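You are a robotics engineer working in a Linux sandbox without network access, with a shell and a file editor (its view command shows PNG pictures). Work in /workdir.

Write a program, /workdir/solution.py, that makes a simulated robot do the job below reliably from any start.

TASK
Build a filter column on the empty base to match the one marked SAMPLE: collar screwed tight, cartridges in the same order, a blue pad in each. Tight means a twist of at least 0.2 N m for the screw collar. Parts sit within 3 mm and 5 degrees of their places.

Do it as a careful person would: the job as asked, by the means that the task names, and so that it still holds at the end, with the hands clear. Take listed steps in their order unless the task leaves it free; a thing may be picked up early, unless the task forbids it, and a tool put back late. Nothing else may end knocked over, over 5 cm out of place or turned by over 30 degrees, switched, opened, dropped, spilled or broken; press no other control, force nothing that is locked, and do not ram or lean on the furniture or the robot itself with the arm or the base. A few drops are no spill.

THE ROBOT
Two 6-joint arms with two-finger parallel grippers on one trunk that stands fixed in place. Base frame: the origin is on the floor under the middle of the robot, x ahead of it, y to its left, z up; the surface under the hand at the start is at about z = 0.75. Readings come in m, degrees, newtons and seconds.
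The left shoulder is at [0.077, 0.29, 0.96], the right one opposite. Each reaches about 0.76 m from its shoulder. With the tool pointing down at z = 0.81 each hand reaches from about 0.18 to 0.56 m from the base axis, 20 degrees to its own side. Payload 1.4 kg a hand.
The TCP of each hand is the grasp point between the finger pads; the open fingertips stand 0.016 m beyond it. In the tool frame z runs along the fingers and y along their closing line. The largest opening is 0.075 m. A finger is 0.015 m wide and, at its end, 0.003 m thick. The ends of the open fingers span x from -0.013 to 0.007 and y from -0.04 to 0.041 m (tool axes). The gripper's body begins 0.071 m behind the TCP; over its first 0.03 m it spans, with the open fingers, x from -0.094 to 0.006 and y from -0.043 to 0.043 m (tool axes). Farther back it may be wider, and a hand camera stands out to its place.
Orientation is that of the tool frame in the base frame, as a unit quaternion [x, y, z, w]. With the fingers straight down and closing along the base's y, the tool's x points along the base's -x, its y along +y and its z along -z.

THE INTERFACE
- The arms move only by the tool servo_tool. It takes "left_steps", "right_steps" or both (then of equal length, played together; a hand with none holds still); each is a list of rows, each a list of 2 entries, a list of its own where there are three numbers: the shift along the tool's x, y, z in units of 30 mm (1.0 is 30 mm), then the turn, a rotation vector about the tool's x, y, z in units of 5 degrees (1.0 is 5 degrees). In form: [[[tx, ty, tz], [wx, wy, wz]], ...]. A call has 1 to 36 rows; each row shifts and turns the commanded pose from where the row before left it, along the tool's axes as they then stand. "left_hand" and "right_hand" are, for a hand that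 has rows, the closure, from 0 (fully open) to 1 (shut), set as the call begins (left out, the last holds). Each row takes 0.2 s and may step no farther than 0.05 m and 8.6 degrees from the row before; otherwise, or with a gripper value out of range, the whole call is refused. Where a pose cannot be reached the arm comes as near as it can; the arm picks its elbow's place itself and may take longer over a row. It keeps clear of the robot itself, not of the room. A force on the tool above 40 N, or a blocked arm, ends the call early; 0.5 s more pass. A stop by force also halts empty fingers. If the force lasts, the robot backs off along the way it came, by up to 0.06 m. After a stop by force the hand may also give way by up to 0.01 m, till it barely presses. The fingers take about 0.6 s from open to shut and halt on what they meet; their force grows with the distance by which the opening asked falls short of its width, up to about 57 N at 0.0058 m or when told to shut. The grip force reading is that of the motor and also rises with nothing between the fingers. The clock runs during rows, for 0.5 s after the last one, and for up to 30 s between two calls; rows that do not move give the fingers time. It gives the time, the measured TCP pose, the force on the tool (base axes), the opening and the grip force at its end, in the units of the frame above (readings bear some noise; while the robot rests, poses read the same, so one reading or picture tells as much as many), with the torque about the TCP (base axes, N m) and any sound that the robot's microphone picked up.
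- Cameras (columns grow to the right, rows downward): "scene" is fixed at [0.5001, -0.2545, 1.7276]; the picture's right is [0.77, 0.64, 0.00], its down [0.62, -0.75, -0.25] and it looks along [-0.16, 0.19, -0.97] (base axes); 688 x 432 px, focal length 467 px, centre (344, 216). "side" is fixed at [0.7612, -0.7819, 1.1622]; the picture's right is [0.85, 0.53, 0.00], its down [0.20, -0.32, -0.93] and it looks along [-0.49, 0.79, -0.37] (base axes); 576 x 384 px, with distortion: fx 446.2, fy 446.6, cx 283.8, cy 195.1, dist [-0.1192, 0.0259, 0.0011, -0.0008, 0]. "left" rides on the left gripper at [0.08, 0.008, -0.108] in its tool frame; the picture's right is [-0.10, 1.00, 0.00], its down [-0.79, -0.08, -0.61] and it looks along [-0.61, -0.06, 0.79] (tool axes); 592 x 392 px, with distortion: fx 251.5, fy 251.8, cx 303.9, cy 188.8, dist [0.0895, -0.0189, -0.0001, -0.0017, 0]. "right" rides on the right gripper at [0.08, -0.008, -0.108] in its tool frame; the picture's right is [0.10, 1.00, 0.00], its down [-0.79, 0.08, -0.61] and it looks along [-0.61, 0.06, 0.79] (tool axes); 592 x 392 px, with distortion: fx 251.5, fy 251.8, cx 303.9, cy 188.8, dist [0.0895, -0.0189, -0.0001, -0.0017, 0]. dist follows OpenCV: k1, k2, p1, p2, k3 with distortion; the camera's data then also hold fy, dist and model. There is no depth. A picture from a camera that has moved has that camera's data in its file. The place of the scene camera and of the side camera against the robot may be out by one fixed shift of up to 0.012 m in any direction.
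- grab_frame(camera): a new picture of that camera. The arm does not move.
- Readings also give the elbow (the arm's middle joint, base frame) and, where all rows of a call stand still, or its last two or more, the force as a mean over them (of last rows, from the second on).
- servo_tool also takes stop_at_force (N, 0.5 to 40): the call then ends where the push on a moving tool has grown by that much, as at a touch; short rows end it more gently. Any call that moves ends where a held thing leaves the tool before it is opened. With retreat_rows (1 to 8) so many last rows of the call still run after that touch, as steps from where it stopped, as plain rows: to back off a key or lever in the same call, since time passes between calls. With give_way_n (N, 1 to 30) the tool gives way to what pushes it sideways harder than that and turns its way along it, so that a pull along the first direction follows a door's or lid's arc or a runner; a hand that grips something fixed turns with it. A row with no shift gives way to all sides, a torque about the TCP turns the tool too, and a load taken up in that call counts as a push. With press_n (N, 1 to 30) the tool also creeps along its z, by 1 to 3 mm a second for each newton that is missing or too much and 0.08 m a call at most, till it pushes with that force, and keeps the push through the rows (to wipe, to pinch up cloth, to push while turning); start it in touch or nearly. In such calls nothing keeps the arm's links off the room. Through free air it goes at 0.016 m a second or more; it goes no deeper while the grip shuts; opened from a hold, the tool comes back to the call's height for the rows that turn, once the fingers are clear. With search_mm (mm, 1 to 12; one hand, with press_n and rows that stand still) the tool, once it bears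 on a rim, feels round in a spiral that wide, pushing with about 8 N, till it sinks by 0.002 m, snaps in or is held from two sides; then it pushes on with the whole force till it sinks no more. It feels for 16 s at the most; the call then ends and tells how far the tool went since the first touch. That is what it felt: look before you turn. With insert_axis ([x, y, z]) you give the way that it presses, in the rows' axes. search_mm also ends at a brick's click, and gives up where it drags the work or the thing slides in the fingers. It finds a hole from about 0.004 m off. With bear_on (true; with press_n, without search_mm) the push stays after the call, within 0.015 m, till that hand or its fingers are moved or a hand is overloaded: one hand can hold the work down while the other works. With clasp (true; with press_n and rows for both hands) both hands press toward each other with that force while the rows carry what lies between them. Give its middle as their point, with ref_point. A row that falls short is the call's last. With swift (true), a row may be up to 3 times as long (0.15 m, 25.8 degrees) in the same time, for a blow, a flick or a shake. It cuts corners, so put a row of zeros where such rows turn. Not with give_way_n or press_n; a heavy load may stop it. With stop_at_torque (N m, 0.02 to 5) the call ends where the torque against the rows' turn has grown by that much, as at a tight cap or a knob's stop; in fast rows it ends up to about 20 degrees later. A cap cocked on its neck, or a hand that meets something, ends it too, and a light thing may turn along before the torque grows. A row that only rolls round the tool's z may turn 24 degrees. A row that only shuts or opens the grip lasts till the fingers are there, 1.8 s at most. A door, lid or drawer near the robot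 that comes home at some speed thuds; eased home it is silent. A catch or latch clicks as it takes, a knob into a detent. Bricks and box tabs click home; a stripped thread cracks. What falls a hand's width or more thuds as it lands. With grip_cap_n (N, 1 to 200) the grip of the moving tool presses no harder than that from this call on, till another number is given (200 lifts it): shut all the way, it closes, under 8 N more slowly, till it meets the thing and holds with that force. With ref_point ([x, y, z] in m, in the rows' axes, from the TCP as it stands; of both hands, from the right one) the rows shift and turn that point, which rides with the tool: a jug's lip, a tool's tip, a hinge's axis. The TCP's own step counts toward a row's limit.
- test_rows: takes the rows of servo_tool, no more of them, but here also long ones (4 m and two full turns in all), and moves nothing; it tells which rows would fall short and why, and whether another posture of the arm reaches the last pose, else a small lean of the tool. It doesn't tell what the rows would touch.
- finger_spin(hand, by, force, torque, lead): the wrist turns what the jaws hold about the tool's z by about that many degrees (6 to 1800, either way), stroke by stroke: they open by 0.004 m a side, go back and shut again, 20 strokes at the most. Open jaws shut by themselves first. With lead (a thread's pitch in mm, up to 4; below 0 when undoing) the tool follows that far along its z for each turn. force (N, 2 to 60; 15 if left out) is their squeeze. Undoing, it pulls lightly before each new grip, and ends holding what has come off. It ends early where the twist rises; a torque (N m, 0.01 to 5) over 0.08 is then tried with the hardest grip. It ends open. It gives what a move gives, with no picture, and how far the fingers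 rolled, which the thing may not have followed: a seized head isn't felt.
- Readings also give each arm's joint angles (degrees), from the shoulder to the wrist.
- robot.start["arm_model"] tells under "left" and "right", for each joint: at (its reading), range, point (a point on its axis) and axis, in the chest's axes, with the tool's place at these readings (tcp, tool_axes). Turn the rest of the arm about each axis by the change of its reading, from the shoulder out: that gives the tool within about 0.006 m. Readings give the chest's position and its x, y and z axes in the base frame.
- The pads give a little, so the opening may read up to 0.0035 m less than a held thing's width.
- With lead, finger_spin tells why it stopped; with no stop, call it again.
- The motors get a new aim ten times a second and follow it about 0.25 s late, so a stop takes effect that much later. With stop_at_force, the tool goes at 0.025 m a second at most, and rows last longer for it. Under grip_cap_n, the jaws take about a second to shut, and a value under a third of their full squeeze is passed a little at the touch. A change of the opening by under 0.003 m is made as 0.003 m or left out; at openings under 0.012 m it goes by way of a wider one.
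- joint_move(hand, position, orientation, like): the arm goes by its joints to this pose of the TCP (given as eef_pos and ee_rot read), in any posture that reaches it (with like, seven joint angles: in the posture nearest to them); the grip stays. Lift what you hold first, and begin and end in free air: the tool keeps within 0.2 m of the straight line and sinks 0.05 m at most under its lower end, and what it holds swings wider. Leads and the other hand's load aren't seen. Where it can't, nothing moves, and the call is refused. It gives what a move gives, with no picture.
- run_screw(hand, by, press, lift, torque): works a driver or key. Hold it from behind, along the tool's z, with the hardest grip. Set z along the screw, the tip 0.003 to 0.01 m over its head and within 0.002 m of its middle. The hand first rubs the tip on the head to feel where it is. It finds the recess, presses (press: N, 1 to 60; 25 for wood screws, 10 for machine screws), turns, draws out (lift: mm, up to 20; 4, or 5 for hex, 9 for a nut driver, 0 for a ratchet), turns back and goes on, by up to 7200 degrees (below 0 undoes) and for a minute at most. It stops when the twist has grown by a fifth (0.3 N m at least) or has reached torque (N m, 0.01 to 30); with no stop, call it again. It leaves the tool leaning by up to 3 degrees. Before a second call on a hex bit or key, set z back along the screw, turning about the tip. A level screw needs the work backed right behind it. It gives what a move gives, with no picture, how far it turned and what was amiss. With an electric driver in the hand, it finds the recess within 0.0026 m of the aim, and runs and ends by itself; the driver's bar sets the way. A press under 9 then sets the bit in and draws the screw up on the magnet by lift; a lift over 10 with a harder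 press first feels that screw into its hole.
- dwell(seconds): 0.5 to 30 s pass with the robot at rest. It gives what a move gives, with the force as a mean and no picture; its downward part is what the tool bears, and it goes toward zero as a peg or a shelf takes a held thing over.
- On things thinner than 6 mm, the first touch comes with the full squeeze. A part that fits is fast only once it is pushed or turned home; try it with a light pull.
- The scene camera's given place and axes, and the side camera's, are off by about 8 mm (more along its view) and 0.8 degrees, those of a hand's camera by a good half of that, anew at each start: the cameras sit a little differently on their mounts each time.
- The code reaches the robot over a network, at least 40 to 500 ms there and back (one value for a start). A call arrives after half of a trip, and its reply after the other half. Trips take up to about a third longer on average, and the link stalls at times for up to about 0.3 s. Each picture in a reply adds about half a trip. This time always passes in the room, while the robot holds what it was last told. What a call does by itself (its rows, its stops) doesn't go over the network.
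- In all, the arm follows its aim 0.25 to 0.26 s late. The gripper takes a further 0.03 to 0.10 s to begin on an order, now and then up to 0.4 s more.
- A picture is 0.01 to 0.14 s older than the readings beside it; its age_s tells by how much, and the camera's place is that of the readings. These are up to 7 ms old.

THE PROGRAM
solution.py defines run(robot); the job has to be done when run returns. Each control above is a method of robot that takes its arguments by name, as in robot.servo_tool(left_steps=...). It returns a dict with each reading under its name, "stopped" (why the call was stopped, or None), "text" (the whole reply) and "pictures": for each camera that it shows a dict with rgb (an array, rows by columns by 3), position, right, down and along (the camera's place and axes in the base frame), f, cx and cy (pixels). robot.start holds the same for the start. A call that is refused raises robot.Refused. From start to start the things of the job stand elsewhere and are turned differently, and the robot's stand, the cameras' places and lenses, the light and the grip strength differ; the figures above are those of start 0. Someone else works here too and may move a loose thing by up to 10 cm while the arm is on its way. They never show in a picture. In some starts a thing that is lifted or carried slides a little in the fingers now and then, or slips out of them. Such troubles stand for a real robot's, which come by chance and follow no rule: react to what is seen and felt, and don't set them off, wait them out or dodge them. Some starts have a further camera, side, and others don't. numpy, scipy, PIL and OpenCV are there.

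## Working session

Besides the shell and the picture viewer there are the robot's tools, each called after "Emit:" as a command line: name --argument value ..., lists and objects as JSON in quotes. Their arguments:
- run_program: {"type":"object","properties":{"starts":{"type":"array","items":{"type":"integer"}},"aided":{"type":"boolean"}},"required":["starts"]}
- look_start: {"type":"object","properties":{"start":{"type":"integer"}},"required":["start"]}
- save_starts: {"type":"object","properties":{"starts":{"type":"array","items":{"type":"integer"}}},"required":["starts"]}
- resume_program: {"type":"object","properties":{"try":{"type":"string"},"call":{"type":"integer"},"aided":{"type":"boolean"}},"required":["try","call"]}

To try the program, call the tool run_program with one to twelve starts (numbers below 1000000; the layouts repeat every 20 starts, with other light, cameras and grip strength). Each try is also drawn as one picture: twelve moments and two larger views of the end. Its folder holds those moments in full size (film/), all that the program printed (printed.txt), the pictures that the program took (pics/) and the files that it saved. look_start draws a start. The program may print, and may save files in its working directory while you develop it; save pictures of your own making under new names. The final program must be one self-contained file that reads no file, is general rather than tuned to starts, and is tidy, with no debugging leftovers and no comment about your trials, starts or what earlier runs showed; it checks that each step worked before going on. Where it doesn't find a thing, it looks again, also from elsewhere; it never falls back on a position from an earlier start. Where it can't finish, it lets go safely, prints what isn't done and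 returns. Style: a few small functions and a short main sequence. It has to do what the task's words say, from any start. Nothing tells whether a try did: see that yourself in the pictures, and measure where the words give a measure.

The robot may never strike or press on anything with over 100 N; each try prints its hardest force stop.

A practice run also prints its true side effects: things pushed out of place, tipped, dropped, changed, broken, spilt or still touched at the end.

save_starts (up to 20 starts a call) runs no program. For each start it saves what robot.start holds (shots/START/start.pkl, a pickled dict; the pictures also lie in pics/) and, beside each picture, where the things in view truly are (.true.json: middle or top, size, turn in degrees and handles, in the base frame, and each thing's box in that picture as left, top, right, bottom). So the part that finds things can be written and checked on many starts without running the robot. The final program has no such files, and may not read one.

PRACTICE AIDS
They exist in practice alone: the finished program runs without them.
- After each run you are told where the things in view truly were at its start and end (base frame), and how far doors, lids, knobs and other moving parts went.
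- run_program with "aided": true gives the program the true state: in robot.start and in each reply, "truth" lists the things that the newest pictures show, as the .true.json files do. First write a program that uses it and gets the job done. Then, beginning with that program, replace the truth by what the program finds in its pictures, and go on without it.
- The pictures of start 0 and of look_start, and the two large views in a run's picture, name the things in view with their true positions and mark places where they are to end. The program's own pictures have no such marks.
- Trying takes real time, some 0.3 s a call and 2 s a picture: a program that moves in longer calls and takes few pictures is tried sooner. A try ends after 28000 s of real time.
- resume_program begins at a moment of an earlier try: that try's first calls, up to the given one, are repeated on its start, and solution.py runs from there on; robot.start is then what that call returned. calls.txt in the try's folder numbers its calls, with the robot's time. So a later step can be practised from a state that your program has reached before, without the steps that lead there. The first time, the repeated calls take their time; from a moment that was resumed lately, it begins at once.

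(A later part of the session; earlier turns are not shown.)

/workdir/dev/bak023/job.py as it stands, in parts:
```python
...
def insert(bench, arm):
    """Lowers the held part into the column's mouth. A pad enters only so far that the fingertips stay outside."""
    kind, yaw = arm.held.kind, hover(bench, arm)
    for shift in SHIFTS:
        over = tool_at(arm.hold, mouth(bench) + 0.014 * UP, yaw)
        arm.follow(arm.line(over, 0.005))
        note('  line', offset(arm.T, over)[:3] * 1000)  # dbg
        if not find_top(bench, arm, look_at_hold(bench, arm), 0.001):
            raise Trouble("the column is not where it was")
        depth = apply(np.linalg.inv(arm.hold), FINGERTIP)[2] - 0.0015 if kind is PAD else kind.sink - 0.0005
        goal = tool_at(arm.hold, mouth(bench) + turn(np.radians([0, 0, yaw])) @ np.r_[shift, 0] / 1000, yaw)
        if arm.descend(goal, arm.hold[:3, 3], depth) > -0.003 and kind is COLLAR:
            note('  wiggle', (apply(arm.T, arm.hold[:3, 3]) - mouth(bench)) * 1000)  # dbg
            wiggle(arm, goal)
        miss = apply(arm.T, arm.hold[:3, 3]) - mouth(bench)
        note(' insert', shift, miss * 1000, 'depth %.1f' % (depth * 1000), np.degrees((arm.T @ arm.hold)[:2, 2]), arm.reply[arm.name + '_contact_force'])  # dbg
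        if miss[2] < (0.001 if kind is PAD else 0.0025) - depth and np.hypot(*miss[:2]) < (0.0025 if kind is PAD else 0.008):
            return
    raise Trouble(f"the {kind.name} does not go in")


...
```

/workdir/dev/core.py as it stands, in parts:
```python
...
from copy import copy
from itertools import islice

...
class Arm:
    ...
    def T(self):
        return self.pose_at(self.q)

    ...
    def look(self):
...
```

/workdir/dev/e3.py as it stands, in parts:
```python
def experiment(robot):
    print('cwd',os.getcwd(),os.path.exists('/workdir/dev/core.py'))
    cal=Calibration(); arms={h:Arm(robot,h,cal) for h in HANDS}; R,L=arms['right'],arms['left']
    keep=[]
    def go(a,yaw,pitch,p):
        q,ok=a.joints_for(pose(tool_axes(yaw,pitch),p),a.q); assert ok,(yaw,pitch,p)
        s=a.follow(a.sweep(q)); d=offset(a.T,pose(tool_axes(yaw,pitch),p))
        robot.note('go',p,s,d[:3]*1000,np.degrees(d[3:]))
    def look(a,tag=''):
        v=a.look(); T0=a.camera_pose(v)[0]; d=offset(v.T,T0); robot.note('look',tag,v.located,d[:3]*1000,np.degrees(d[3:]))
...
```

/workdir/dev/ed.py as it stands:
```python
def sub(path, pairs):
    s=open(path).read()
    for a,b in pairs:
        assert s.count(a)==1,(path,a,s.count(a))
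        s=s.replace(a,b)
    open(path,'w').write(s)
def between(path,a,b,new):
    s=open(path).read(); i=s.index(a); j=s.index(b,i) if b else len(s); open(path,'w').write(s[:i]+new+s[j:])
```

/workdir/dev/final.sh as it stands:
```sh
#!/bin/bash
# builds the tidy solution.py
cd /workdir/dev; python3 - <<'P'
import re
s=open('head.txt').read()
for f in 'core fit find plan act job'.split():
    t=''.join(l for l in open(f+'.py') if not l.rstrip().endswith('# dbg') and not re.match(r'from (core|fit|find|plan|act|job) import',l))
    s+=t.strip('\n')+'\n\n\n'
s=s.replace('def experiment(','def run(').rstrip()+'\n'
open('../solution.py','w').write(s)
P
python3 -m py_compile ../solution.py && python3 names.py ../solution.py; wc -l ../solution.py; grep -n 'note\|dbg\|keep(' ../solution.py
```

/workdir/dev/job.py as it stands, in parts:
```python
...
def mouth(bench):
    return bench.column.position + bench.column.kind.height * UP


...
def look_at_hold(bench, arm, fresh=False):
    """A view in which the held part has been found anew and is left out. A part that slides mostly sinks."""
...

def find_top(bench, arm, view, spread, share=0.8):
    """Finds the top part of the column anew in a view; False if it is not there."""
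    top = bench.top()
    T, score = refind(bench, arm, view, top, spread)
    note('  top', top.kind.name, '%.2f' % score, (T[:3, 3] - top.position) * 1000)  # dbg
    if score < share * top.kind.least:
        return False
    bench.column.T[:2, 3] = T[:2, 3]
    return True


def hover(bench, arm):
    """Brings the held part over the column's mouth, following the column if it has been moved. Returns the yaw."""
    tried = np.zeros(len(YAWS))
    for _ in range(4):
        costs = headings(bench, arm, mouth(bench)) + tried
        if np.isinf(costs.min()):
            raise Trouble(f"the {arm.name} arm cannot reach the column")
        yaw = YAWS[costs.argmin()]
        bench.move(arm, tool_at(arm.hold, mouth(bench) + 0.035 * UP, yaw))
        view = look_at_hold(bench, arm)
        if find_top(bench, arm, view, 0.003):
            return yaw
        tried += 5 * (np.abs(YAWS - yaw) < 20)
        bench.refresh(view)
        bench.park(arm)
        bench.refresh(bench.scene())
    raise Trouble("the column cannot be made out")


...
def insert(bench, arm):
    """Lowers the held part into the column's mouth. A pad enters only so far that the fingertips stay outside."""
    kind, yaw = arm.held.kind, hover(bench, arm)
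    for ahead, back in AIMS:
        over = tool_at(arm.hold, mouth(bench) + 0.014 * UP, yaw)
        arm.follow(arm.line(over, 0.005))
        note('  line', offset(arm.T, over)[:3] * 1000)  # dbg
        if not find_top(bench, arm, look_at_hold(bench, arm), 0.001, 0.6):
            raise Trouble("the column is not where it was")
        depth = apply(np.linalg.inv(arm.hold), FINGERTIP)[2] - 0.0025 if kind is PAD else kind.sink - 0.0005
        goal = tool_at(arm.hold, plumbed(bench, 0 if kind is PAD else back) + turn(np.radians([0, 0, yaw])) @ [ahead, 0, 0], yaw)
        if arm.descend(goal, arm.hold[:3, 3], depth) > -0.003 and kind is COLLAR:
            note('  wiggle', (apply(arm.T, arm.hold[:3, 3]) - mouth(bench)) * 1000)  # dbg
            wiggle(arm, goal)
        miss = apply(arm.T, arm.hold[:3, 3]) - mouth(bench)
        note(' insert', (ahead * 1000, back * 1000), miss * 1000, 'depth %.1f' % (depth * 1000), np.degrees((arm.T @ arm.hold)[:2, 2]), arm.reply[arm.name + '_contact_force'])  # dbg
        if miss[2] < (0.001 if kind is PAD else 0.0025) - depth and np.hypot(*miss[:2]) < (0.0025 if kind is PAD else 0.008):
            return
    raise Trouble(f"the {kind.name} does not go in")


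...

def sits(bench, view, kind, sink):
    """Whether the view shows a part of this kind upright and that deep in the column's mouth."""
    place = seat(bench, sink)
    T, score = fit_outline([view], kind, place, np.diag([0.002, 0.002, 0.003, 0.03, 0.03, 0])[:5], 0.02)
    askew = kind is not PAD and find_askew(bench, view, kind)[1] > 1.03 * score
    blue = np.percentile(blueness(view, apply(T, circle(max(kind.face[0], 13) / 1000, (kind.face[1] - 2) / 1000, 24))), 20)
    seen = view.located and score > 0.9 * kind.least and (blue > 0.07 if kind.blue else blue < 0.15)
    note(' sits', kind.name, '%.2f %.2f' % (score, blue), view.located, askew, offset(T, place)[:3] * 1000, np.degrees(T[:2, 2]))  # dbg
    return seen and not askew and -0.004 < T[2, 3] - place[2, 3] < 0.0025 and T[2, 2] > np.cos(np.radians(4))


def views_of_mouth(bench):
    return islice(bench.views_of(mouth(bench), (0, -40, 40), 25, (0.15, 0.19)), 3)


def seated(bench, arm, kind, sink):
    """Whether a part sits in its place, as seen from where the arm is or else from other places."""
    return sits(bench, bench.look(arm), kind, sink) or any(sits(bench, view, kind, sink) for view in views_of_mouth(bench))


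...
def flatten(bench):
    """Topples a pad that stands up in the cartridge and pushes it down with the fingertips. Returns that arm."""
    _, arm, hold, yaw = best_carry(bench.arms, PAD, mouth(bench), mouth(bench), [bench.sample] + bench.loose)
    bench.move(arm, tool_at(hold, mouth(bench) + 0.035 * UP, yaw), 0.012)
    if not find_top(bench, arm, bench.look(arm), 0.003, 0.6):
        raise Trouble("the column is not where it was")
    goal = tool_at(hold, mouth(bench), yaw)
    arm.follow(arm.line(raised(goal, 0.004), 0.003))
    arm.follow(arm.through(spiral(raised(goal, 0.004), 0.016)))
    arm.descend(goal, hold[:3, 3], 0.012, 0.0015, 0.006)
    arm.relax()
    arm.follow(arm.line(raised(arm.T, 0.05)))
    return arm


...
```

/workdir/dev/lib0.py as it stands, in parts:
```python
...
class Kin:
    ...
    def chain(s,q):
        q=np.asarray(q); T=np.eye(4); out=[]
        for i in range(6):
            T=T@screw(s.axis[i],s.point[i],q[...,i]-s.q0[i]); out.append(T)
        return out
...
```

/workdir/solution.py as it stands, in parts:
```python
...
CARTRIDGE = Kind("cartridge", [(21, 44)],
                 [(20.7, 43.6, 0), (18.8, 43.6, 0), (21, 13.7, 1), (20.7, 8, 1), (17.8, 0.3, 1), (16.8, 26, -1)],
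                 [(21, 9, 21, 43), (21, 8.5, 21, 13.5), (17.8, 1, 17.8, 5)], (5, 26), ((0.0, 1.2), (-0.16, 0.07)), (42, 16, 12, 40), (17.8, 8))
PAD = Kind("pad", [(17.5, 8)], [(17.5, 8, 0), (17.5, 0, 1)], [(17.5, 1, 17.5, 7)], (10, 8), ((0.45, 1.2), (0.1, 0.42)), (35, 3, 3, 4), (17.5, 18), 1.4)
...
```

```bash
cd /workdir/dev && cat > /tmp/ed1.py <<'P'
import sys; sys.path.insert(0,'/workdir/dev')
from ed import sub
sub('/workdir/dev/job.py',[
("""def find_top(bench, arm, view, spread, share=0.8):""","""def find_top(bench, arm, view, spread, share=0.6):"""),
("""    for _ in range(4):
        costs = headings""","""    for share in (0.8, 0.7, 0.6, 0.6):
        costs = headings"""),
("""        if find_top(bench, arm, view, 0.003):
""","""        if find_top(bench, arm, view, 0.003, share):
"""),
("""look_at_hold(bench, arm), 0.001, 0.6):""","""look_at_hold(bench, arm), 0.001):"""),
("""bench.look(arm), 0.003, 0.6):""","""bench.look(arm), 0.003):"""),
("""def sits(bench, view, kind, sink):
    \"\"\"Whether the view shows a part of this kind upright and that deep in the column's mouth.\"\"\"
""","""def sits(bench, view, kind, sink, share=0.9):
    \"\"\"Whether the view shows a part of this kind upright and that deep in the column's mouth. High up, views are less exact.\"\"\"
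"""),
("""    seen = view.located and score > 0.9 * kind.least and (blue > 0.07 if kind.blue else blue < 0.15)
""","""    seen = score > share * kind.least and (blue > 0.07 if kind.blue else blue < 0.15)
    highest = 0.0025 if kind is PAD else 0.002 + 0.01 * bench.column.kind.height
"""),
("""-0.004 < T[2, 3] - place[2, 3] < 0.0025 and""","""-0.004 < T[2, 3] - place[2, 3] < highest and"""),
("""    \"\"\"Whether a part sits in its place, as seen from where the arm is or else from other places.\"\"\"
    return sits(bench, bench.look(arm), kind, sink) or any(sits(bench, view, kind, sink) for view in views_of_mouth(bench))
""","""    \"\"\"Whether a part that has gone in sits well, as seen from where the arm is or else from other places. Clear ones show faintly.\"\"\"
    share = 0.75 if kind is CARTRIDGE else 0.9
    return any(sits(bench, view, kind, sink, share) for view in chain([bench.look(arm)], views_of_mouth(bench)))
"""),
])
sub('/workdir/dev/core.py',[("from itertools import islice","from itertools import chain, islice")])
P
python /tmp/ed1.py && ./final.sh && awk '{ if (length($0)>140) print FNR": "length($0) }' ../solution.py; grep -n 'def ' ../solution.py | wc -l
```

```text
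undefined set() unused ['run']
1700 ../solution.py
164
```

```bash
cd /workdir/dev && wc -l core.py fit.py find.py plan.py act.py job.py; grep -o '^ *def [a-z_]*\|^class [A-Za-z]*' ../solution.py | sort | uniq -d; sed -n '/def forward/,/def q(self)/p' core.py
```

```text
  596 core.py
  141 fit.py
  123 find.py
  168 plan.py
  174 act.py
  528 job.py
 1730 total
    def __init__
    def look
    def forward(self, q):
        """The tool's pose, its Jacobian and a point on each joint's axis."""
        T, axes, points = np.broadcast_to(np.eye(4), q.shape[:-1] + (4, 4)), [], []
        for i, (axis, point) in enumerate(zip(self.axes, self.points)):
            axes.append(T[..., :3, :3] @ axis)
            points.append(T[..., :3, :3] @ point + T[..., :3, 3])
            twist, angle = np.zeros((4, 4)), (q[..., i] - self.home[i])[..., None, None]
            twist[:3, :3], twist[:3, 3] = cross_matrix(axis), np.cross(point, axis)
            T = T @ (np.eye(4) + np.sin(angle) * twist + (1 - np.cos(angle)) * twist @ twist)
        T, axes, points = T @ self.tool, np.stack(axes, -2), np.stack(points, -2)
        jacobian = np.concatenate([np.cross(axes, T[..., None, :3, 3] - points), axes], -1)
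        return T, np.swapaxes(jacobian, -1, -2), points

    def inverse(self, T, q):
        """Joint angles for the poses T, and whether they reach them."""
        q, weight = np.broadcast_to(q, T.shape[:-2] + (6,)), np.array([1, 1, 1, 0.2, 0.2, 0.2])
        for _ in range(20):
            reached, jacobian, _ = self.forward(q)
            error, jacobian = offset(T, reached) * weight, jacobian * weight[:, None]
            if np.abs(error).max() < 1e-6:
                break
            across = np.swapaxes(jacobian, -1, -2)
            step = np.linalg.solve(across @ jacobian + 1e-5 * np.eye(6), across @ error[..., None])[..., 0]
            q = np.clip(q + step / np.maximum(1, np.abs(step).max(-1, keepdims=True) / 0.4), *self.limits)
        return q, np.abs(error).max(-1) < 2e-4

    # the calibrated model

    @property
    def errors(self):
        return self.calibration.x[self.calibration.slot[self.name]].reshape(5, 6)

    def foot(self):
        return self.rest @ nudged(pose(position=self.points[0]), self.errors[1]) @ pose(position=-self.points[0])

    def weight_torque(self, q):
        T, jacobian, p = self.forward(q)
        masses = ((1.4, (p[..., 1, :] + p[..., 2, :]) / 2, 2), (1.0, (p[..., 2, :] + p[..., 3, :]) / 2, 3),
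                  (0.7, p[..., 4, :], 4), (0.9, (T @ [-0.044, 0, -0.11, 1])[..., :3], 6))
        axes = np.swapaxes(jacobian[..., 3:, :], -1, -2)
        return sum((np.cross(at[..., None, :] - p, -9.81 * kg * UP) * axes).sum(-1) * (np.arange(6) < carriers)
                   for kg, at, carriers in masses)

    def friction(self, q):
        """How far each joint's aim has to lead it before it moves."""
        return np.radians([0.35, 0.55, 1.25, 1.05, 0.72, 0.72] + np.abs(self.weight_torque(q)) * [0, 0.095, 0, 0, 0, 0])

    def bend(self, q, drive):
        """True angles less read ones; drive is the way each joint was last pushed."""
        return self.errors[0] + self.errors[2] * self.weight_torque(q) + self.errors[3] * drive

    @property
    def drive(self):
        return np.tanh(2 * (self.aim - self.reading) / self.friction(self.reading))

    @property
    def q(self):
```

Emit:
run_program --starts '[280,281,282,283,284,285,286,287,288,289]'

```text
start 280: the program ran to its end; ended at 1106 s after 605 calls; force stops 0; side effects: none; picture: runs/042_start280/film.png
truly, at the start (base frame, m): column base middle [0.541, -0.086, 0.778], turned 68.0 degrees; quartz cartridge middle [0.351, -0.353, 0.772], turned 175.0 degrees; strainer pad middle [0.42, -0.079, 0.754], turned -40.0 degrees; carbon cartridge middle [0.406, -0.158, 0.772], turned -71.0 degrees; strainer pad middle [0.397, 0.012, 0.754], turned -170.0 degrees; porcelain cartridge middle [0.5, -0.211, 0.772], turned 151.0 degrees; strainer pad middle [0.362, 0.249, 0.754], turned -1.0 degrees; granite cartridge middle [0.38, -0.257, 0.772], turned 110.0 degrees; strainer pad middle [0.391, 0.125, 0.754], turned 50.0 degrees; filling hopper middle [0.316, 0.109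, 0.769], turned -104.0 degrees; dust cover middle [0.437, -0.379, 0.762], turned 11.0 degrees; screw collar middle [0.322, -0.116, 0.761], turned -96.0 degrees; sample column middle [0.482, 0.254, 0.88], turned -116.0 degrees; porcelain sand sachet middle [0.625, -0.34, 0.758]
truly, at the end (base frame, m): column base middle [0.542, -0.086, 0.778], turned 67.0 degrees; quartz cartridge middle [0.542, -0.086, 0.832], turned -151.0 degrees; strainer pad middle [0.542, -0.086, 0.912], turned -49.0 degrees; carbon cartridge middle [0.541, -0.086, 0.868], turned -71.0 degrees; strainer pad middle [0.541, -0.086, 0.876], turned 171.0 degrees; porcelain cartridge middle [0.542, -0.086, 0.904], turned 162.0 degrees; strainer pad middle [0.541, -0.086, 0.948], turned -18.0 degrees; granite cartridge middle [0.542, -0.086, 0.94], turned 120.0 degrees; strainer pad middle [0.541, -0.085, 0.84], turned 31.0 degrees; filling hopper middle [0.542, -0.085, 0.973], turned -144.0 degrees; dust cover middle [0.543, -0.085, 0.997], turned 40.0 degrees; screw collar middle [0.542, -0.086, 0.807], turned 65.0 degrees; sample column middle [0.482, 0.254, 0.88], turned -116.0 degrees
truly, parts that move: lamp button slides from 0 (shut) to 3 (open) mm: -0 at the start, -0 to -0 on the way, -0 at the end
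The column is built.

start 281: the program ran to its end; ended at 1145 s after 651 calls; force stops 0; side effects: none; picture: runs/042_start281/film.png
truly, at the start (base frame, m): column base middle [0.544, -0.007, 0.778], turned -21.0 degrees; quartz cartridge middle [0.381, -0.208, 0.772], turned 16.0 degrees; strainer pad middle [0.37, 0.269, 0.754], turned 56.0 degrees; carbon cartridge middle [0.45, -0.134, 0.772], turned 141.0 degrees; strainer pad middle [0.363, 0.189, 0.754], turned 164.0 degrees; porcelain cartridge middle [0.467, -0.232, 0.772], turned 120.0 degrees; strainer pad middle [0.602, 0.127, 0.754], turned -16.0 degrees; granite cartridge middle [0.499, -0.325, 0.772], turned 55.0 degrees; strainer pad middle [0.313, 0.114, 0.754], turned 97.0 degrees; filling hopper middle [0.498, 0.152, 0.769], turned -17.0 degrees; dust cover middle [0.358, -0.079, 0.762], turned 7.0 degrees; screw collar middle [0.342, 0.033, 0.761], turned -72.0 degrees; sample column middle [0.468, 0.305, 0.88], turned -89.0 degrees; porcelain sand sachet middle [0.625, -0.289, 0.758]; small bag middle [0.7, -0.167, 0.753], turned -94.0 degrees
truly, at the end (base frame, m): column base middle [0.543, -0.007, 0.778], turned -22.0 degrees; quartz cartridge middle [0.543, -0.007, 0.832], turned 25.0 degrees; strainer pad middle [0.543, -0.008, 0.948], turned 21.0 degrees; carbon cartridge middle [0.543, -0.008, 0.868], turned 153.0 degrees; strainer pad middle [0.542, -0.008, 0.912], turned 133.0 degrees; porcelain cartridge middle [0.543, -0.008, 0.904], turned 140.0 degrees; strainer pad middle [0.543, -0.008, 0.84], turned -56.0 degrees; granite cartridge middle [0.543, -0.008, 0.94], turned 85.0 degrees; strainer pad middle [0.543, -0.009, 0.876], turned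 67.0 degrees; filling hopper middle [0.543, -0.008, 0.973], turned -37.0 degrees; dust cover middle [0.543, -0.008, 0.997], turned 1.0 degrees; screw collar middle [0.543, -0.007, 0.807], turned 90.0 degrees; sample column middle [0.468, 0.305, 0.88], turned -89.0 degrees; foam disc middle [0.633, -0.564, 0.767], turned 83.0 degrees; quartz sand sachet middle [0.641, -0.501, 0.759]; filter tube middle [0.648, -0.566, 0.769], turned 83.0 degrees
truly, parts that move: lamp button slides from 0 (shut) to 3 (open) mm: -0 at the start, -0 to -0 on the way, -0 at the end; lamp head turns from 0 (shut) to 45 (open) degrees: -0 at the start, -0 to -0 on the way, -0 at the end
Mishap: the cover is not where it was.
The column is built.

start 282: the program ran to its end; ended at 1045 s after 618 calls; force stops 0; side effects: none; picture: runs/042_start282/film.png
truly, at the start (base frame, m): column base middle [0.535, -0.132, 0.778], turned 178.0 degrees; quartz cartridge middle [0.377, -0.446, 0.772], turned -68.0 degrees; strainer pad middle [0.369, -0.091, 0.754], turned 136.0 degrees; carbon cartridge middle [0.405, -0.323, 0.772], turned 177.0 degrees; strainer pad middle [0.457, 0.248, 0.754], turned -83.0 degrees; porcelain cartridge middle [0.434, -0.219, 0.772], turned 120.0 degrees; strainer pad middle [0.344, 0.108, 0.754], turned -118.0 degrees; granite cartridge middle [0.458, -0.412, 0.772], turned 170.0 degrees; strainer pad middle [0.349, 0.181, 0.754], turned 101.0 degrees; filling hopper middle [0.406, 0.017, 0.769], turned 76.0 degrees; dust cover middle [0.346, -0.177, 0.762], turned -87.0 degrees; screw collar middle [0.325, -0.005, 0.761], turned -1.0 degrees; sample column middle [0.489, 0.148, 0.88], turned -91.0 degrees; porcelain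 sand sachet middle [0.625, -0.39, 0.758]; small bag middle [0.7, -0.267, 0.753], turned -94.0 degrees
truly, at the end (base frame, m): column base middle [0.535, -0.134, 0.778], turned 175.0 degrees; quartz cartridge middle [0.535, -0.134, 0.832], turned -28.0 degrees; strainer pad middle [0.536, -0.135, 0.876], turned 117.0 degrees; carbon cartridge middle [0.536, -0.134, 0.868], turned -172.0 degrees; strainer pad middle [0.535, -0.133, 0.84], turned -95.0 degrees; porcelain cartridge middle [0.536, -0.134, 0.904], turned 129.0 degrees; strainer pad middle [0.537, -0.135, 0.912], turned -158.0 degrees; granite cartridge middle [0.536, -0.134, 0.94], turned -151.0 degrees; strainer pad middle [0.537, -0.135, 0.948], turned 58.0 degrees; filling hopper middle [0.536, -0.134, 0.973], turned 54.0 degrees; dust cover middle [0.536, -0.134, 0.997], turned -107.0 degrees; screw collar middle [0.535, -0.134, 0.807], turned 158.0 degrees; sample column middle [0.489, 0.148, 0.88], turned -91.0 degrees; porcelain sand sachet middle [0.625, -0.39, 0.758]
truly, parts that move: lamp button slides from 0 (shut) to 3 (open) mm: -0 at the start, -0 to -0 on the way, -0 at the end; lamp head turns from 0 (shut) to 45 (open) degrees: -0 at the start, -0 to -0 on the way, -0 at the end
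The column is built.

start 283: the program ran to its end; ended at 985 s after 602 calls; force stops 0; side effects: none; picture: runs/042_start283/film.png
truly, at the start (base frame, m): column base middle [0.559, -0.144, 0.778], turned 146.0 degrees; quartz cartridge middle [0.492, -0.408, 0.772], turned 118.0 degrees; strainer pad middle [0.357, 0.081, 0.754], turned 167.0 degrees; carbon cartridge middle [0.497, -0.273, 0.772], turned -48.0 degrees; strainer pad middle [0.351, -0.046, 0.754], turned -105.0 degrees; porcelain cartridge middle [0.374, -0.289, 0.772], turned -84.0 degrees; strainer pad middle [0.417, 0.212, 0.754], turned 157.0 degrees; granite cartridge middle [0.576, -0.267, 0.772], turned 38.0 degrees; strainer pad middle [0.358, 0.231, 0.754], turned 91.0 degrees; filling hopper middle [0.539, -0.005, 0.769], turned -116.0 degrees; dust cover middle [0.391, -0.179, 0.762], turned -28.0 degrees; screw collar middle [0.442, 0.02, 0.761], turned 114.0 degrees; sample column middle [0.514, 0.162, 0.88], turned -87.0 degrees; porcelain sand sachet middle [0.675, -0.39, 0.758]
truly, at the end (base frame, m): column base middle [0.559, -0.144, 0.778], turned 146.0 degrees; quartz cartridge middle [0.558, -0.144, 0.832], turned 147.0 degrees; strainer pad middle [0.559, -0.145, 0.84], turned 137.0 degrees; carbon cartridge middle [0.559, -0.144, 0.868], turned -29.0 degrees; strainer pad middle [0.558, -0.144, 0.876], turned -124.0 degrees; porcelain cartridge middle [0.559, -0.144, 0.904], turned -64.0 degrees; strainer pad middle [0.559, -0.144, 0.948], turned 122.0 degrees; granite cartridge middle [0.559, -0.144, 0.94], turned 58.0 degrees; strainer pad middle [0.558, -0.144, 0.912], turned 81.0 degrees; filling hopper middle [0.559, -0.144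, 0.973], turned -126.0 degrees; dust cover middle [0.559, -0.144, 0.997], turned -28.0 degrees; screw collar middle [0.559, -0.144, 0.807], turned -82.0 degrees
truly, parts that move: lamp button slides from 0 (shut) to 3 (open) mm: -0 at the start, -0 to -0 on the way, -0 at the end; lamp head turns from 0 (shut) to 45 (open) degrees: -0 at the start, -0 to -0 on the way, -0 at the end
The column is built.

start 284: the program ran to its end; ended at 1082 s after 616 calls; force stops 0; side effects: none; picture: runs/042_start284/film.png
truly, at the start (base frame, m): column base middle [0.531, -0.071, 0.778], turned -105.0 degrees; quartz cartridge middle [0.508, -0.358, 0.772], turned -148.0 degrees; strainer pad middle [0.432, 0.309, 0.754], turned -2.0 degrees; carbon cartridge middle [0.345, -0.202, 0.772], turned 108.0 degrees; strainer pad middle [0.448, 0.2, 0.754], turned 120.0 degrees; porcelain cartridge middle [0.476, -0.238, 0.772], turned 154.0 degrees; strainer pad middle [0.393, 0.373, 0.754], turned 161.0 degrees; granite cartridge middle [0.52, 0.038, 0.772], turned -146.0 degrees; strainer pad middle [0.364, 0.135, 0.754], turned -2.0 degrees; filling hopper middle [0.435, 0.111, 0.769], turned -109.0 degrees; dust cover middle [0.412, -0.005, 0.762], turned -117.0 degrees; screw collar middle [0.403, -0.092, 0.761], turned 85.0 degrees; sample column middle [0.542, 0.221, 0.88], turned -88.0 degrees
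truly, at the end (base frame, m): column base middle [0.532, -0.071, 0.778], turned -106.0 degrees; quartz cartridge middle [0.531, -0.071, 0.832], turned -107.0 degrees; strainer pad middle [0.53, -0.071, 0.876], turned -38.0 degrees; carbon cartridge middle [0.531, -0.072, 0.868], turned 118.0 degrees; strainer pad middle [0.531, -0.071, 0.912], turned 90.0 degrees; porcelain cartridge middle [0.531, -0.072, 0.904], turned 174.0 degrees; strainer pad middle [0.531, -0.071, 0.84], turned 110.0 degrees; granite cartridge middle [0.531, -0.072, 0.94], turned -136.0 degrees; strainer pad middle [0.531, -0.073, 0.948], turned 7.0 degrees; filling hopper middle [0.531, -0.072, 0.973], turned -129.0 degrees; dust cover middle [0.532, -0.072, 0.997], turned -127.0 degrees; screw collar middle [0.532, -0.071, 0.807], turned -90.0 degrees; sample column middle [0.542, 0.221, 0.88], turned -88.0 degrees
truly, parts that move: lamp button slides from 0 (shut) to 3 (open) mm: -0 at the start, -0 to -0 on the way, -0 at the end; lamp head turns from 0 (shut) to 45 (open) degrees: -0 at the start, -0 to -0 on the way, -0 at the end
The column is built.

start 285: the program ran to its end; ended at 1119 s after 584 calls; force stops 0; side effects: none; picture: runs/042_start285/film.png
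truly, at the start (base frame, m): column base middle [0.484, -0.029, 0.778], turned 66.0 degrees; quartz cartridge middle [0.417, -0.22, 0.772], turned -121.0 degrees; strainer pad middle [0.449, 0.127, 0.754], turned 142.0 degrees; carbon cartridge middle [0.396, -0.15, 0.772], turned 175.0 degrees; strainer pad middle [0.366, 0.13, 0.754], turned 121.0 degrees; porcelain cartridge middle [0.479, -0.326, 0.772], turned 33.0 degrees; strainer pad middle [0.57, 0.104, 0.754], turned -117.0 degrees; granite cartridge middle [0.507, -0.182, 0.772], turned -142.0 degrees; strainer pad middle [0.435, 0.266, 0.754], turned -38.0 degrees; filling hopper middle [0.36, -0.029, 0.769], turned 89.0 degrees; dust cover middle [0.587, -0.224, 0.762], turned 107.0 degrees; screw collar middle [0.366, 0.047, 0.761], turned -86.0 degrees; sample column middle [0.545, 0.205, 0.88], turned -90.0 degrees
truly, at the end (base frame, m): column base middle [0.482, -0.032, 0.778], turned 62.0 degrees; quartz cartridge middle [0.482, -0.032, 0.832], turned -62.0 degrees; strainer pad middle [0.483, -0.033, 0.912], turned 121.0 degrees; carbon cartridge middle [0.482, -0.032, 0.868], turned -176.0 degrees; strainer pad middle [0.483, -0.031, 0.84], turned 101.0 degrees; porcelain cartridge middle [0.482, -0.032, 0.904], turned 62.0 degrees; strainer pad middle [0.482, -0.031, 0.948], turned -172.0 degrees; granite cartridge middle [0.482, -0.032, 0.94], turned -121.0 degrees; strainer pad middle [0.482, -0.031, 0.876], turned -69.0 degrees; filling hopper middle [0.483, -0.032, 0.973], turned 79.0 degrees; dust cover middle [0.483, -0.032, 0.997], turned 126.0 degrees; screw collar middle [0.482, -0.032, 0.807], turned 67.0 degrees; sample column middle [0.545, 0.205, 0.88], turned -90.0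 degrees
truly, parts that move: lamp button slides from 0 (shut) to 3 (open) mm: -0 at the start, -0 to -0 on the way, -0 at the end; lamp head turns from 0 (shut) to 45 (open) degrees: -0 at the start, -0 to -0 on the way, -0 at the end
The column is built.

start 286: the program ran to its end; ended at 1204 s after 666 calls; force stops 0; side effects: none; picture: runs/042_start286/film.png
truly, at the start (base frame, m): column base middle [0.546, -0.052, 0.778], turned -3.0 degrees; quartz cartridge middle [0.379, -0.297, 0.772], turned -65.0 degrees; strainer pad middle [0.376, 0.32, 0.754], turned 32.0 degrees; carbon cartridge middle [0.475, -0.259, 0.772], turned 143.0 degrees; strainer pad middle [0.644, 0.106, 0.754], turned 175.0 degrees; porcelain cartridge middle [0.435, -0.162, 0.772], turned -9.0 degrees; strainer pad middle [0.376, 0.082, 0.754], turned 47.0 degrees; granite cartridge middle [0.527, -0.153, 0.772], turned -20.0 degrees; strainer pad middle [0.459, 0.16, 0.754], turned -15.0 degrees; filling hopper middle [0.559, 0.085, 0.769], turned 24.0 degrees; dust cover middle [0.368, -0.051, 0.762], turned -101.0 degrees; screw collar middle [0.455, 0.061, 0.761], turned -74.0 degrees; sample column middle [0.485, 0.282, 0.88], turned -82.0 degrees
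truly, at the end (base frame, m): column base middle [0.545, -0.052, 0.778], turned -2.0 degrees; quartz cartridge middle [0.544, -0.053, 0.832], turned -31.0 degrees; strainer pad middle [0.544, -0.052, 0.876], turned 28.0 degrees; carbon cartridge middle [0.545, -0.053, 0.868], turned 162.0 degrees; strainer pad middle [0.545, -0.052, 0.84], turned 150.0 degrees; porcelain cartridge middle [0.545, -0.053, 0.904], turned 0.0 degrees; strainer pad middle [0.544, -0.054, 0.912], turned 27.0 degrees; granite cartridge middle [0.544, -0.053, 0.94], turned -39.0 degrees; strainer pad middle [0.544, -0.054, 0.948], turned -32.0 degrees; filling hopper middle [0.544, -0.053, 0.973], turned 14.0 degrees; dust cover middle [0.544, -0.053, 0.997], turned -111.0 degrees; screw collar middle [0.545, -0.052, 0.807], turned 103.0 degrees; sample column middle [0.485, 0.282, 0.88], turned -82.0 degrees
truly, parts that move: lamp button slides from 0 (shut) to 3 (open) mm: -0 at the start, -0 to -0 on the way, -0 at the end; lamp head turns from 0 (shut) to 45 (open) degrees: -0 at the start, -0 to -0 on the way, -0 at the end
Mishap: the left arm was stopped: stopped in row 11 (left hand): the held thing left the tool; the commanded pose is now the measured one.
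The column is built.

start 287: the program ran to its end; ended at 1135 s after 636 calls; force stops 0; side effects: none; picture: runs/042_start287/film.png
truly, at the start (base frame, m): column base middle [0.527, -0.135, 0.778], turned -167.0 degrees; quartz cartridge middle [0.423, -0.24, 0.772], turned -174.0 degrees; strainer pad middle [0.4, 0.001, 0.754], turned 75.0 degrees; carbon cartridge middle [0.365, -0.331, 0.772], turned 15.0 degrees; strainer pad middle [0.645, 0.042, 0.754], turned -161.0 degrees; porcelain cartridge middle [0.507, -0.243, 0.772], turned -173.0 degrees; strainer pad middle [0.38, 0.201, 0.754], turned -139.0 degrees; granite cartridge middle [0.406, -0.442, 0.772], turned -75.0 degrees; strainer pad middle [0.384, 0.118, 0.754], turned -98.0 degrees; filling hopper middle [0.537, 0.001, 0.769], turned -4.0 degrees; dust cover middle [0.458, -0.337, 0.762], turned 22.0 degrees; screw collar middle [0.396, -0.137, 0.761], turned -45.0 degrees; sample column middle [0.545, 0.105, 0.88], turned -90.0 degrees
truly, at the end (base frame, m): column base middle [0.521, -0.139, 0.778], turned -178.0 degrees; quartz cartridge middle [0.521, -0.139, 0.832], turned -165.0 degrees; strainer pad middle [0.521, -0.138, 0.84], turned 53.0 degrees; carbon cartridge middle [0.521, -0.139, 0.868], turned 45.0 degrees; strainer pad middle [0.521, -0.138, 0.948], turned 138.0 degrees; porcelain cartridge middle [0.521, -0.138, 0.904], turned -144.0 degrees; strainer pad middle [0.522, -0.138, 0.912], turned -178.0 degrees; granite cartridge middle [0.521, -0.138, 0.94], turned -36.0 degrees; strainer pad middle [0.521, -0.138, 0.876], turned -127.0 degrees; filling hopper middle [0.522, -0.138, 0.973], turned -35.0 degrees; dust cover middle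 [0.522, -0.138, 0.997], turned 52.0 degrees; screw collar middle [0.521, -0.139, 0.807], turned 120.0 degrees
truly, parts that move: lamp button slides from 0 (shut) to 3 (open) mm: -0 at the start, -0 to -0 on the way, -0 at the end; lamp head turns from 0 (shut) to 45 (open) degrees: -0 at the start, -0 to -0 on the way, -0 at the end
The column is built.

start 288: the program ran to its end; ended at 1034 s after 606 calls; force stops 0; side effects: none; picture: runs/042_start288/film.png
truly, at the start (base frame, m): column base middle [0.575, -0.149, 0.778], turned 90.0 degrees; quartz cartridge middle [0.408, -0.405, 0.772], turned -144.0 degrees; strainer pad middle [0.362, 0.052, 0.754], turned 22.0 degrees; carbon cartridge middle [0.495, -0.381, 0.772], turned 8.0 degrees; strainer pad middle [0.52, -0.059, 0.754], turned -9.0 degrees; porcelain cartridge middle [0.563, -0.337, 0.772], turned 18.0 degrees; strainer pad middle [0.429, 0.03, 0.754], turned 127.0 degrees; granite cartridge middle [0.382, -0.28, 0.772], turned -86.0 degrees; strainer pad middle [0.434, 0.16, 0.754], turned 59.0 degrees; filling hopper middle [0.594, 0.01, 0.769], turned 102.0 degrees; dust cover middle [0.428, -0.181, 0.762], turned -44.0 degrees; screw collar middle [0.424, -0.064, 0.761], turned 133.0 degrees; sample column middle [0.54, 0.195, 0.88], turned -87.0 degrees
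truly, at the end (base frame, m): column base middle [0.574, -0.149, 0.778], turned 90.0 degrees; quartz cartridge middle [0.574, -0.149, 0.832], turned -117.0 degrees; strainer pad middle [0.574, -0.149, 0.876], turned -8.0 degrees; carbon cartridge middle [0.574, -0.149, 0.868], turned 37.0 degrees; strainer pad middle [0.574, -0.15, 0.912], turned -9.0 degrees; porcelain cartridge middle [0.575, -0.15, 0.904], turned 37.0 degrees; strainer pad middle [0.573, -0.149, 0.84], turned 120.0 degrees; granite cartridge middle [0.574, -0.15, 0.94], turned -66.0 degrees; strainer pad middle [0.574, -0.149, 0.948], turned 28.0 degrees; filling hopper middle [0.574, -0.15, 0.973], turned 92.0 degrees; dust cover middle [0.575, -0.15, 0.997], turned -44.0 degrees; screw collar middle [0.574, -0.149, 0.807], turned -61.0 degrees
truly, parts that move: lamp button slides from 0 (shut) to 3 (open) mm: -0 at the start, -0 to -0 on the way, -0 at the end; lamp head turns from 0 (shut) to 45 (open) degrees: -0 at the start, -0 to -0 on the way, -0 at the end
The column is built.

start 289: the program ran to its end; ended at 1114 s after 583 calls; force stops 0; side effects: none; picture: runs/042_start289/film.png
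truly, at the start (base frame, m): column base middle [0.485, -0.095, 0.778], turned -86.0 degrees; quartz cartridge middle [0.474, -0.336, 0.772], turned -105.0 degrees; strainer pad middle [0.344, 0.097, 0.754], turned -26.0 degrees; carbon cartridge middle [0.38, -0.309, 0.772], turned -68.0 degrees; strainer pad middle [0.345, 0.269, 0.754], turned -5.0 degrees; porcelain cartridge middle [0.484, -0.45, 0.772], turned 15.0 degrees; strainer pad middle [0.452, 0.001, 0.754], turned -7.0 degrees; granite cartridge middle [0.371, -0.186, 0.772], turned -76.0 degrees; strainer pad middle [0.33, 0.215, 0.754], turned -82.0 degrees; filling hopper middle [0.525, 0.054, 0.769], turned -68.0 degrees; dust cover middle [0.482, -0.223, 0.762], turned -42.0 degrees; screw collar middle [0.38, -0.001, 0.761], turned -100.0 degrees; sample column middle [0.487, 0.175, 0.88], turned -76.0 degrees; porcelain sand sachet middle [0.625, -0.39, 0.758]; jar lid middle [0.665, -0.468, 0.805], turned -90.0 degrees; small bag middle [0.7, -0.267, 0.753], turned -94.0 degrees
truly, at the end (base frame, m): column base middle [0.485, -0.095, 0.778], turned -87.0 degrees; quartz cartridge middle [0.484, -0.096, 0.832], turned -64.0 degrees; strainer pad middle [0.486, -0.096, 0.876], turned -45.0 degrees; carbon cartridge middle [0.485, -0.095, 0.868], turned -39.0 degrees; strainer pad middle [0.485, -0.097, 0.948], turned -35.0 degrees; porcelain cartridge middle [0.485, -0.096, 0.904], turned 65.0 degrees; strainer pad middle [0.485, -0.095, 0.84], turned -38.0 degrees; granite cartridge middle [0.485, -0.096, 0.94], turned -67.0 degrees; strainer pad middle [0.485, -0.096, 0.912], turned -112.0 degrees; filling hopper middle [0.485, -0.096, 0.973], turned -68.0 degrees; dust cover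 middle [0.486, -0.096, 0.997], turned -22.0 degrees; screw collar middle [0.485, -0.095, 0.807], turned 71.0 degrees; sample column middle [0.487, 0.175, 0.88], turned -76.0 degrees; porcelain sand sachet middle [0.625, -0.39, 0.758]
truly, parts that move: lamp button slides from 0 (shut) to 3 (open) mm: -0 at the start, -0 to -0 on the way, -0 at the end; lamp head turns from 0 (shut) to 45 (open) degrees: -0 at the start, -0 to -0 on the way, -0 at the end
Mishap: the cartridge is not where it was.
The column is built.
```

```bash
cd /workdir/runs; ls 042_start287 042_start287/film; sed -n '60,64p' 042_start287/calls.txt | cut -c1-220; ls 042_start287/pics | head -5; cd ../dev; ./mk.sh core.py fit.py find.py plan.py act.py harness.py job.py
```

```text
042_start287:
calls.txt
film
film.png
pics
printed.txt
solution.py

042_start287/film:
00_0s.png
01_35s.png
02_79s.png
03_125s.png
04_182s.png
05_252s.png
06_405s.png
07_581s.png
08_732s.png
09_861s.png
10_1022s.png
11_1135s.png
60 150.0 s servo_tool
61 151.1 s servo_tool
62 152.3 s servo_tool
63 154.3 s servo_tool
64 155.8 s servo_tool
000_left.json
000_left.png
000_right.json
000_right.png
000_scene.json
```

Emit:
run_program --starts '[287,285]'

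```text
start 287: the program ran to its end; ended at 1178 s after 660 calls; force stops 0; side effects: none; picture: runs/043_start287/film.png
truly, at the start (base frame, m): column base middle [0.527, -0.135, 0.778], turned -167.0 degrees; quartz cartridge middle [0.423, -0.24, 0.772], turned -174.0 degrees; strainer pad middle [0.4, 0.001, 0.754], turned 75.0 degrees; carbon cartridge middle [0.365, -0.331, 0.772], turned 15.0 degrees; strainer pad middle [0.645, 0.042, 0.754], turned -161.0 degrees; porcelain cartridge middle [0.507, -0.243, 0.772], turned -173.0 degrees; strainer pad middle [0.38, 0.201, 0.754], turned -139.0 degrees; granite cartridge middle [0.406, -0.442, 0.772], turned -75.0 degrees; strainer pad middle [0.384, 0.118, 0.754], turned -98.0 degrees; filling hopper middle [0.537, 0.001, 0.769], turned -4.0 degrees; dust cover middle [0.458, -0.337, 0.762], turned 22.0 degrees; screw collar middle [0.396, -0.137, 0.761], turned -45.0 degrees; sample column middle [0.545, 0.105, 0.88], turned -90.0 degrees
truly, at the end (base frame, m): column base middle [0.522, -0.139, 0.778], turned -176.0 degrees; quartz cartridge middle [0.522, -0.139, 0.832], turned -164.0 degrees; strainer pad middle [0.522, -0.139, 0.84], turned 55.0 degrees; carbon cartridge middle [0.522, -0.138, 0.868], turned 46.0 degrees; strainer pad middle [0.522, -0.138, 0.948], turned 138.0 degrees; porcelain cartridge middle [0.522, -0.139, 0.904], turned -140.0 degrees; strainer pad middle [0.521, -0.138, 0.912], turned -177.0 degrees; granite cartridge middle [0.522, -0.139, 0.94], turned -36.0 degrees; strainer pad middle [0.521, -0.138, 0.876], turned -126.0 degrees; filling hopper middle [0.522, -0.138, 0.973], turned -35.0 degrees; dust cover middle [0.522, -0.138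, 0.997], turned 52.0 degrees; screw collar middle [0.522, -0.139, 0.807], turned 100.0 degrees
truly, parts that move: lamp button slides from 0 (shut) to 3 (open) mm: -0 at the start, -0 to -0 on the way, -0 at the end; lamp head turns from 0 (shut) to 45 (open) degrees: -0 at the start, -0 to -0 on the way, -0 at the end
Mishap: the collar is not where it was.
The column is built.

start 285: the program ran to its end; ended at 1237 s after 638 calls; force stops 0; side effects: none; picture: runs/043_start285/film.png
truly, at the start (base frame, m): column base middle [0.484, -0.029, 0.778], turned 66.0 degrees; quartz cartridge middle [0.417, -0.22, 0.772], turned -121.0 degrees; strainer pad middle [0.449, 0.127, 0.754], turned 142.0 degrees; carbon cartridge middle [0.396, -0.15, 0.772], turned 175.0 degrees; strainer pad middle [0.366, 0.13, 0.754], turned 121.0 degrees; porcelain cartridge middle [0.479, -0.326, 0.772], turned 33.0 degrees; strainer pad middle [0.57, 0.104, 0.754], turned -117.0 degrees; granite cartridge middle [0.507, -0.182, 0.772], turned -142.0 degrees; strainer pad middle [0.435, 0.266, 0.754], turned -38.0 degrees; filling hopper middle [0.36, -0.029, 0.769], turned 89.0 degrees; dust cover middle [0.587, -0.224, 0.762], turned 107.0 degrees; screw collar middle [0.366, 0.047, 0.761], turned -86.0 degrees; sample column middle [0.545, 0.205, 0.88], turned -90.0 degrees
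truly, at the end (base frame, m): column base middle [0.482, -0.031, 0.778], turned 64.0 degrees; quartz cartridge middle [0.481, -0.031, 0.832], turned -51.0 degrees; strainer pad middle [0.481, -0.03, 0.912], turned 122.0 degrees; carbon cartridge middle [0.481, -0.031, 0.868], turned -175.0 degrees; strainer pad middle [0.481, -0.032, 0.84], turned 101.0 degrees; porcelain cartridge middle [0.481, -0.031, 0.904], turned 63.0 degrees; strainer pad middle [0.48, -0.03, 0.948], turned -97.0 degrees; granite cartridge middle [0.481, -0.031, 0.94], turned -122.0 degrees; strainer pad middle [0.481, -0.03, 0.876], turned -69.0 degrees; filling hopper middle [0.481, -0.031, 0.973], turned 68.0 degrees; dust cover middle [0.482, -0.031, 0.997], turned 127.0 degrees; screw collar middle [0.482, -0.031, 0.807], turned 55.0 degrees; sample column middle [0.545, 0.205, 0.88], turned -90.0 degrees
truly, parts that move: lamp button slides from 0 (shut) to 3 (open) mm: -0 at the start, -0 to -0 on the way, -0 at the end; lamp head turns from 0 (shut) to 45 (open) degrees: -0 at the start, -0 to -0 on the way, -0 at the end
Mishap: the collar is not where it was.
The column is built.
```

```bash
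cd /workdir/runs; grep -E 'tighten|stroke|  turn|sits collar|insert|TROUBLE|sync' 043_start287/notes.txt | awk '/sits cartridge/{exit} {print}' | head -110 | cut -c1-110 | awk '/turn/{n++; if (n%3==0 || $5>0.08) print; next} {print}'
```

```text
[36] TROUBLE the collar is not where it was
[98]  insert (0.5, 1.2) [-0.52 -0.72 -4.98] depth 5.5 [0.56 0.14] [-1.0, -0.1, 3.8]
[103]  sits collar 2.24 0.35 True False [-0.23 -0.28  0.53] [-0.89  0.54]
[103] tighten right [ 70  60  50  40  30  20  10   0 -10 -20 -30] 15.0 262.7
[106]   stroke 2.18 [-0.52 -1.79 51.78]
[118]    turn 40 0.12 0.00 [-1.81  0.22 50.92] [9.3, 0.6, 3.5]
[121]    turn 10 0.14 0.02 [-2.96  0.69 49.66] [-7.3, -4.2, 4.9]
[124]    turn -20 0.10 -0.02 [-2.58  1.53 49.01] [-9.8, -4.8, 4.3]
[130]   stroke 2.00 [-1.37 -0.23 50.15]
[139]    turn 50 0.13 0.01 [-3.02 -4.47 45.36] [8.3, 1.9, 4.7]
[142]    turn 20 0.14 0.02 [-3.39 -2.   45.12] [7.1, 0.0, 3.4]
[145]    turn -10 0.07 -0.05 [-3.04 -0.82 44.88] [-9.7, -4.9, 4.1]
[151]   sync [ 0.08  0.05 -0.12  0.34  0.08 -0.34] None
[152]   stroke 2.02 [-2.65 -2.35 49.26]
[163]    turn 60 0.12 0.00 [-0.67  0.27 49.49] [8.0, 3.7, 3.1]
[166]    turn 30 0.12 0.00 [-0.21  0.94 49.21] [9.1, 3.0, 4.5]
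[169]    turn 0 0.09 -0.03 [ 0.26  1.42 48.64] [-8.9, -4.1, 4.8]
[172]    turn -30 0.13 0.01 [ 0.49  1.3  48.12] [-8.8, -4.2, 3.6]
[177]   stroke 2.04 [ 0.08 -0.07 48.47]
[188]    turn 40 0.08 -0.04 [-0.28  1.51 42.72] [6.7, 1.8, 14.4]
[191]    turn 10 0.16 0.04 [-0.66  1.24 40.99] [-7.4, -1.6, 16.4]
[194]    turn -20 0.11 -0.01 [ 0.02  1.07 40.56] [-6.3, -2.2, 16.4]
[200]   stroke 1.95 [ 0.03 -0.1  47.68]
[210]    turn 50 0.10 -0.02 [-1.39  0.21 41.55] [5.6, 1.3, 14.3]
[213]    turn 20 0.14 0.02 [-1.24  0.3  40.87] [5.0, 2.6, 15.4]
[216]    turn -10 0.13 0.01 [-1.01  0.96 39.44] [-4.7, -1.5, 17.2]
[223]   stroke 2.02 [ 0.12  0.05 46.76]
[232]    turn 60 0.10 -0.02 [-1.75  0.82 41.17] [5.4, 2.1, 14.6]
[234]    turn 40 0.24 0.12 [-1.81  1.15 40.85] [5.9, -0.5, 14.7]
[235]    turn 37 0.28 0.16 [-1.79  1.31 40.78] [6.5, 1.4, 14.8]
[236]    turn 34 0.32 0.20 [-1.9   0.72 40.75] [5.6, 1.9, 13.8]
[237]    turn 31 0.36 0.24 [-1.71  0.86 40.62] [6.7, 2.5, 15.1]
[238]    turn 28 0.38 0.26 [-1.85  0.81 39.05] [1.1, 1.0, 20.9]
[239]    turn 25 0.42 0.30 [-1.58  0.65 40.49] [5.3, 2.4, 15.8]
[240]    turn 22 0.43 0.31 [-2.35  1.31 39.44] [-7.9, -4.8, 18.0]
[244]  sits collar 2.12 0.38 True False [0.09 0.93 0.  ] [-1.04  0.34]
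[277]  insert (0.5, 1.2) [ 0.13 -0.03 -7.44] depth 7.5 [0.74 0.34] [-4.3, -0.4, 2.7]
[302]  insert (0.5, 1.2) [ 0.48 -1.23 -2.1 ] depth -2.2 [0.96 0.58] [-10.3, -3.7, -0.9]
[345]  insert (0.5, 1.2) [-0.9  -1.58 -7.21] depth 7.5 [1.13 0.74] [-3.6, -1.6, 1.5]
[381]  insert (0.5, 1.2) [ 0.1  -0.85  1.  ] depth -1.1 [0.84 0.04] [2.2, 0.1, 3.1]
[415]  insert (0.5, 1.2) [-1.01 -0.2  -6.82] depth 7.5 [1.79 0.37] [-12.2, -3.5, -1.5]
[454]  insert (0.5, 1.2) [0.26 0.61 0.58] depth -2.7 [ 1.26 -0.1 ] [-3.0, -1.6, 0.3]
[494]  insert (0.5, 1.2) [ 2.04 -0.48 -6.22] depth 7.5 [1.78 0.47] [-4.0, -0.5, 3.3]
[501]   sync [ 0.02 -0.09 -0.01 -0.3  -0.04 -0.03] None
[569]  insert (0.5, 1.2) [0.31 0.36 0.58] depth -0.1 [1.59 0.4 ] [-2.1, 0.4, 1.5]
[576]   sync [-0.06 -0.08  0.05 -0.34  0.06  0.07] None
[609]  insert (0.5, 1.2) [ 0.84  1.74 -6.87] depth 7.5 [2.35 0.66] [-6.3, -1.2, 1.4]
[647]  insert (0.5, 1.2) [ 0.5   0.43 -4.91] depth 5.5 [1.98 0.56] [2.2, 0.4, 3.1]
```

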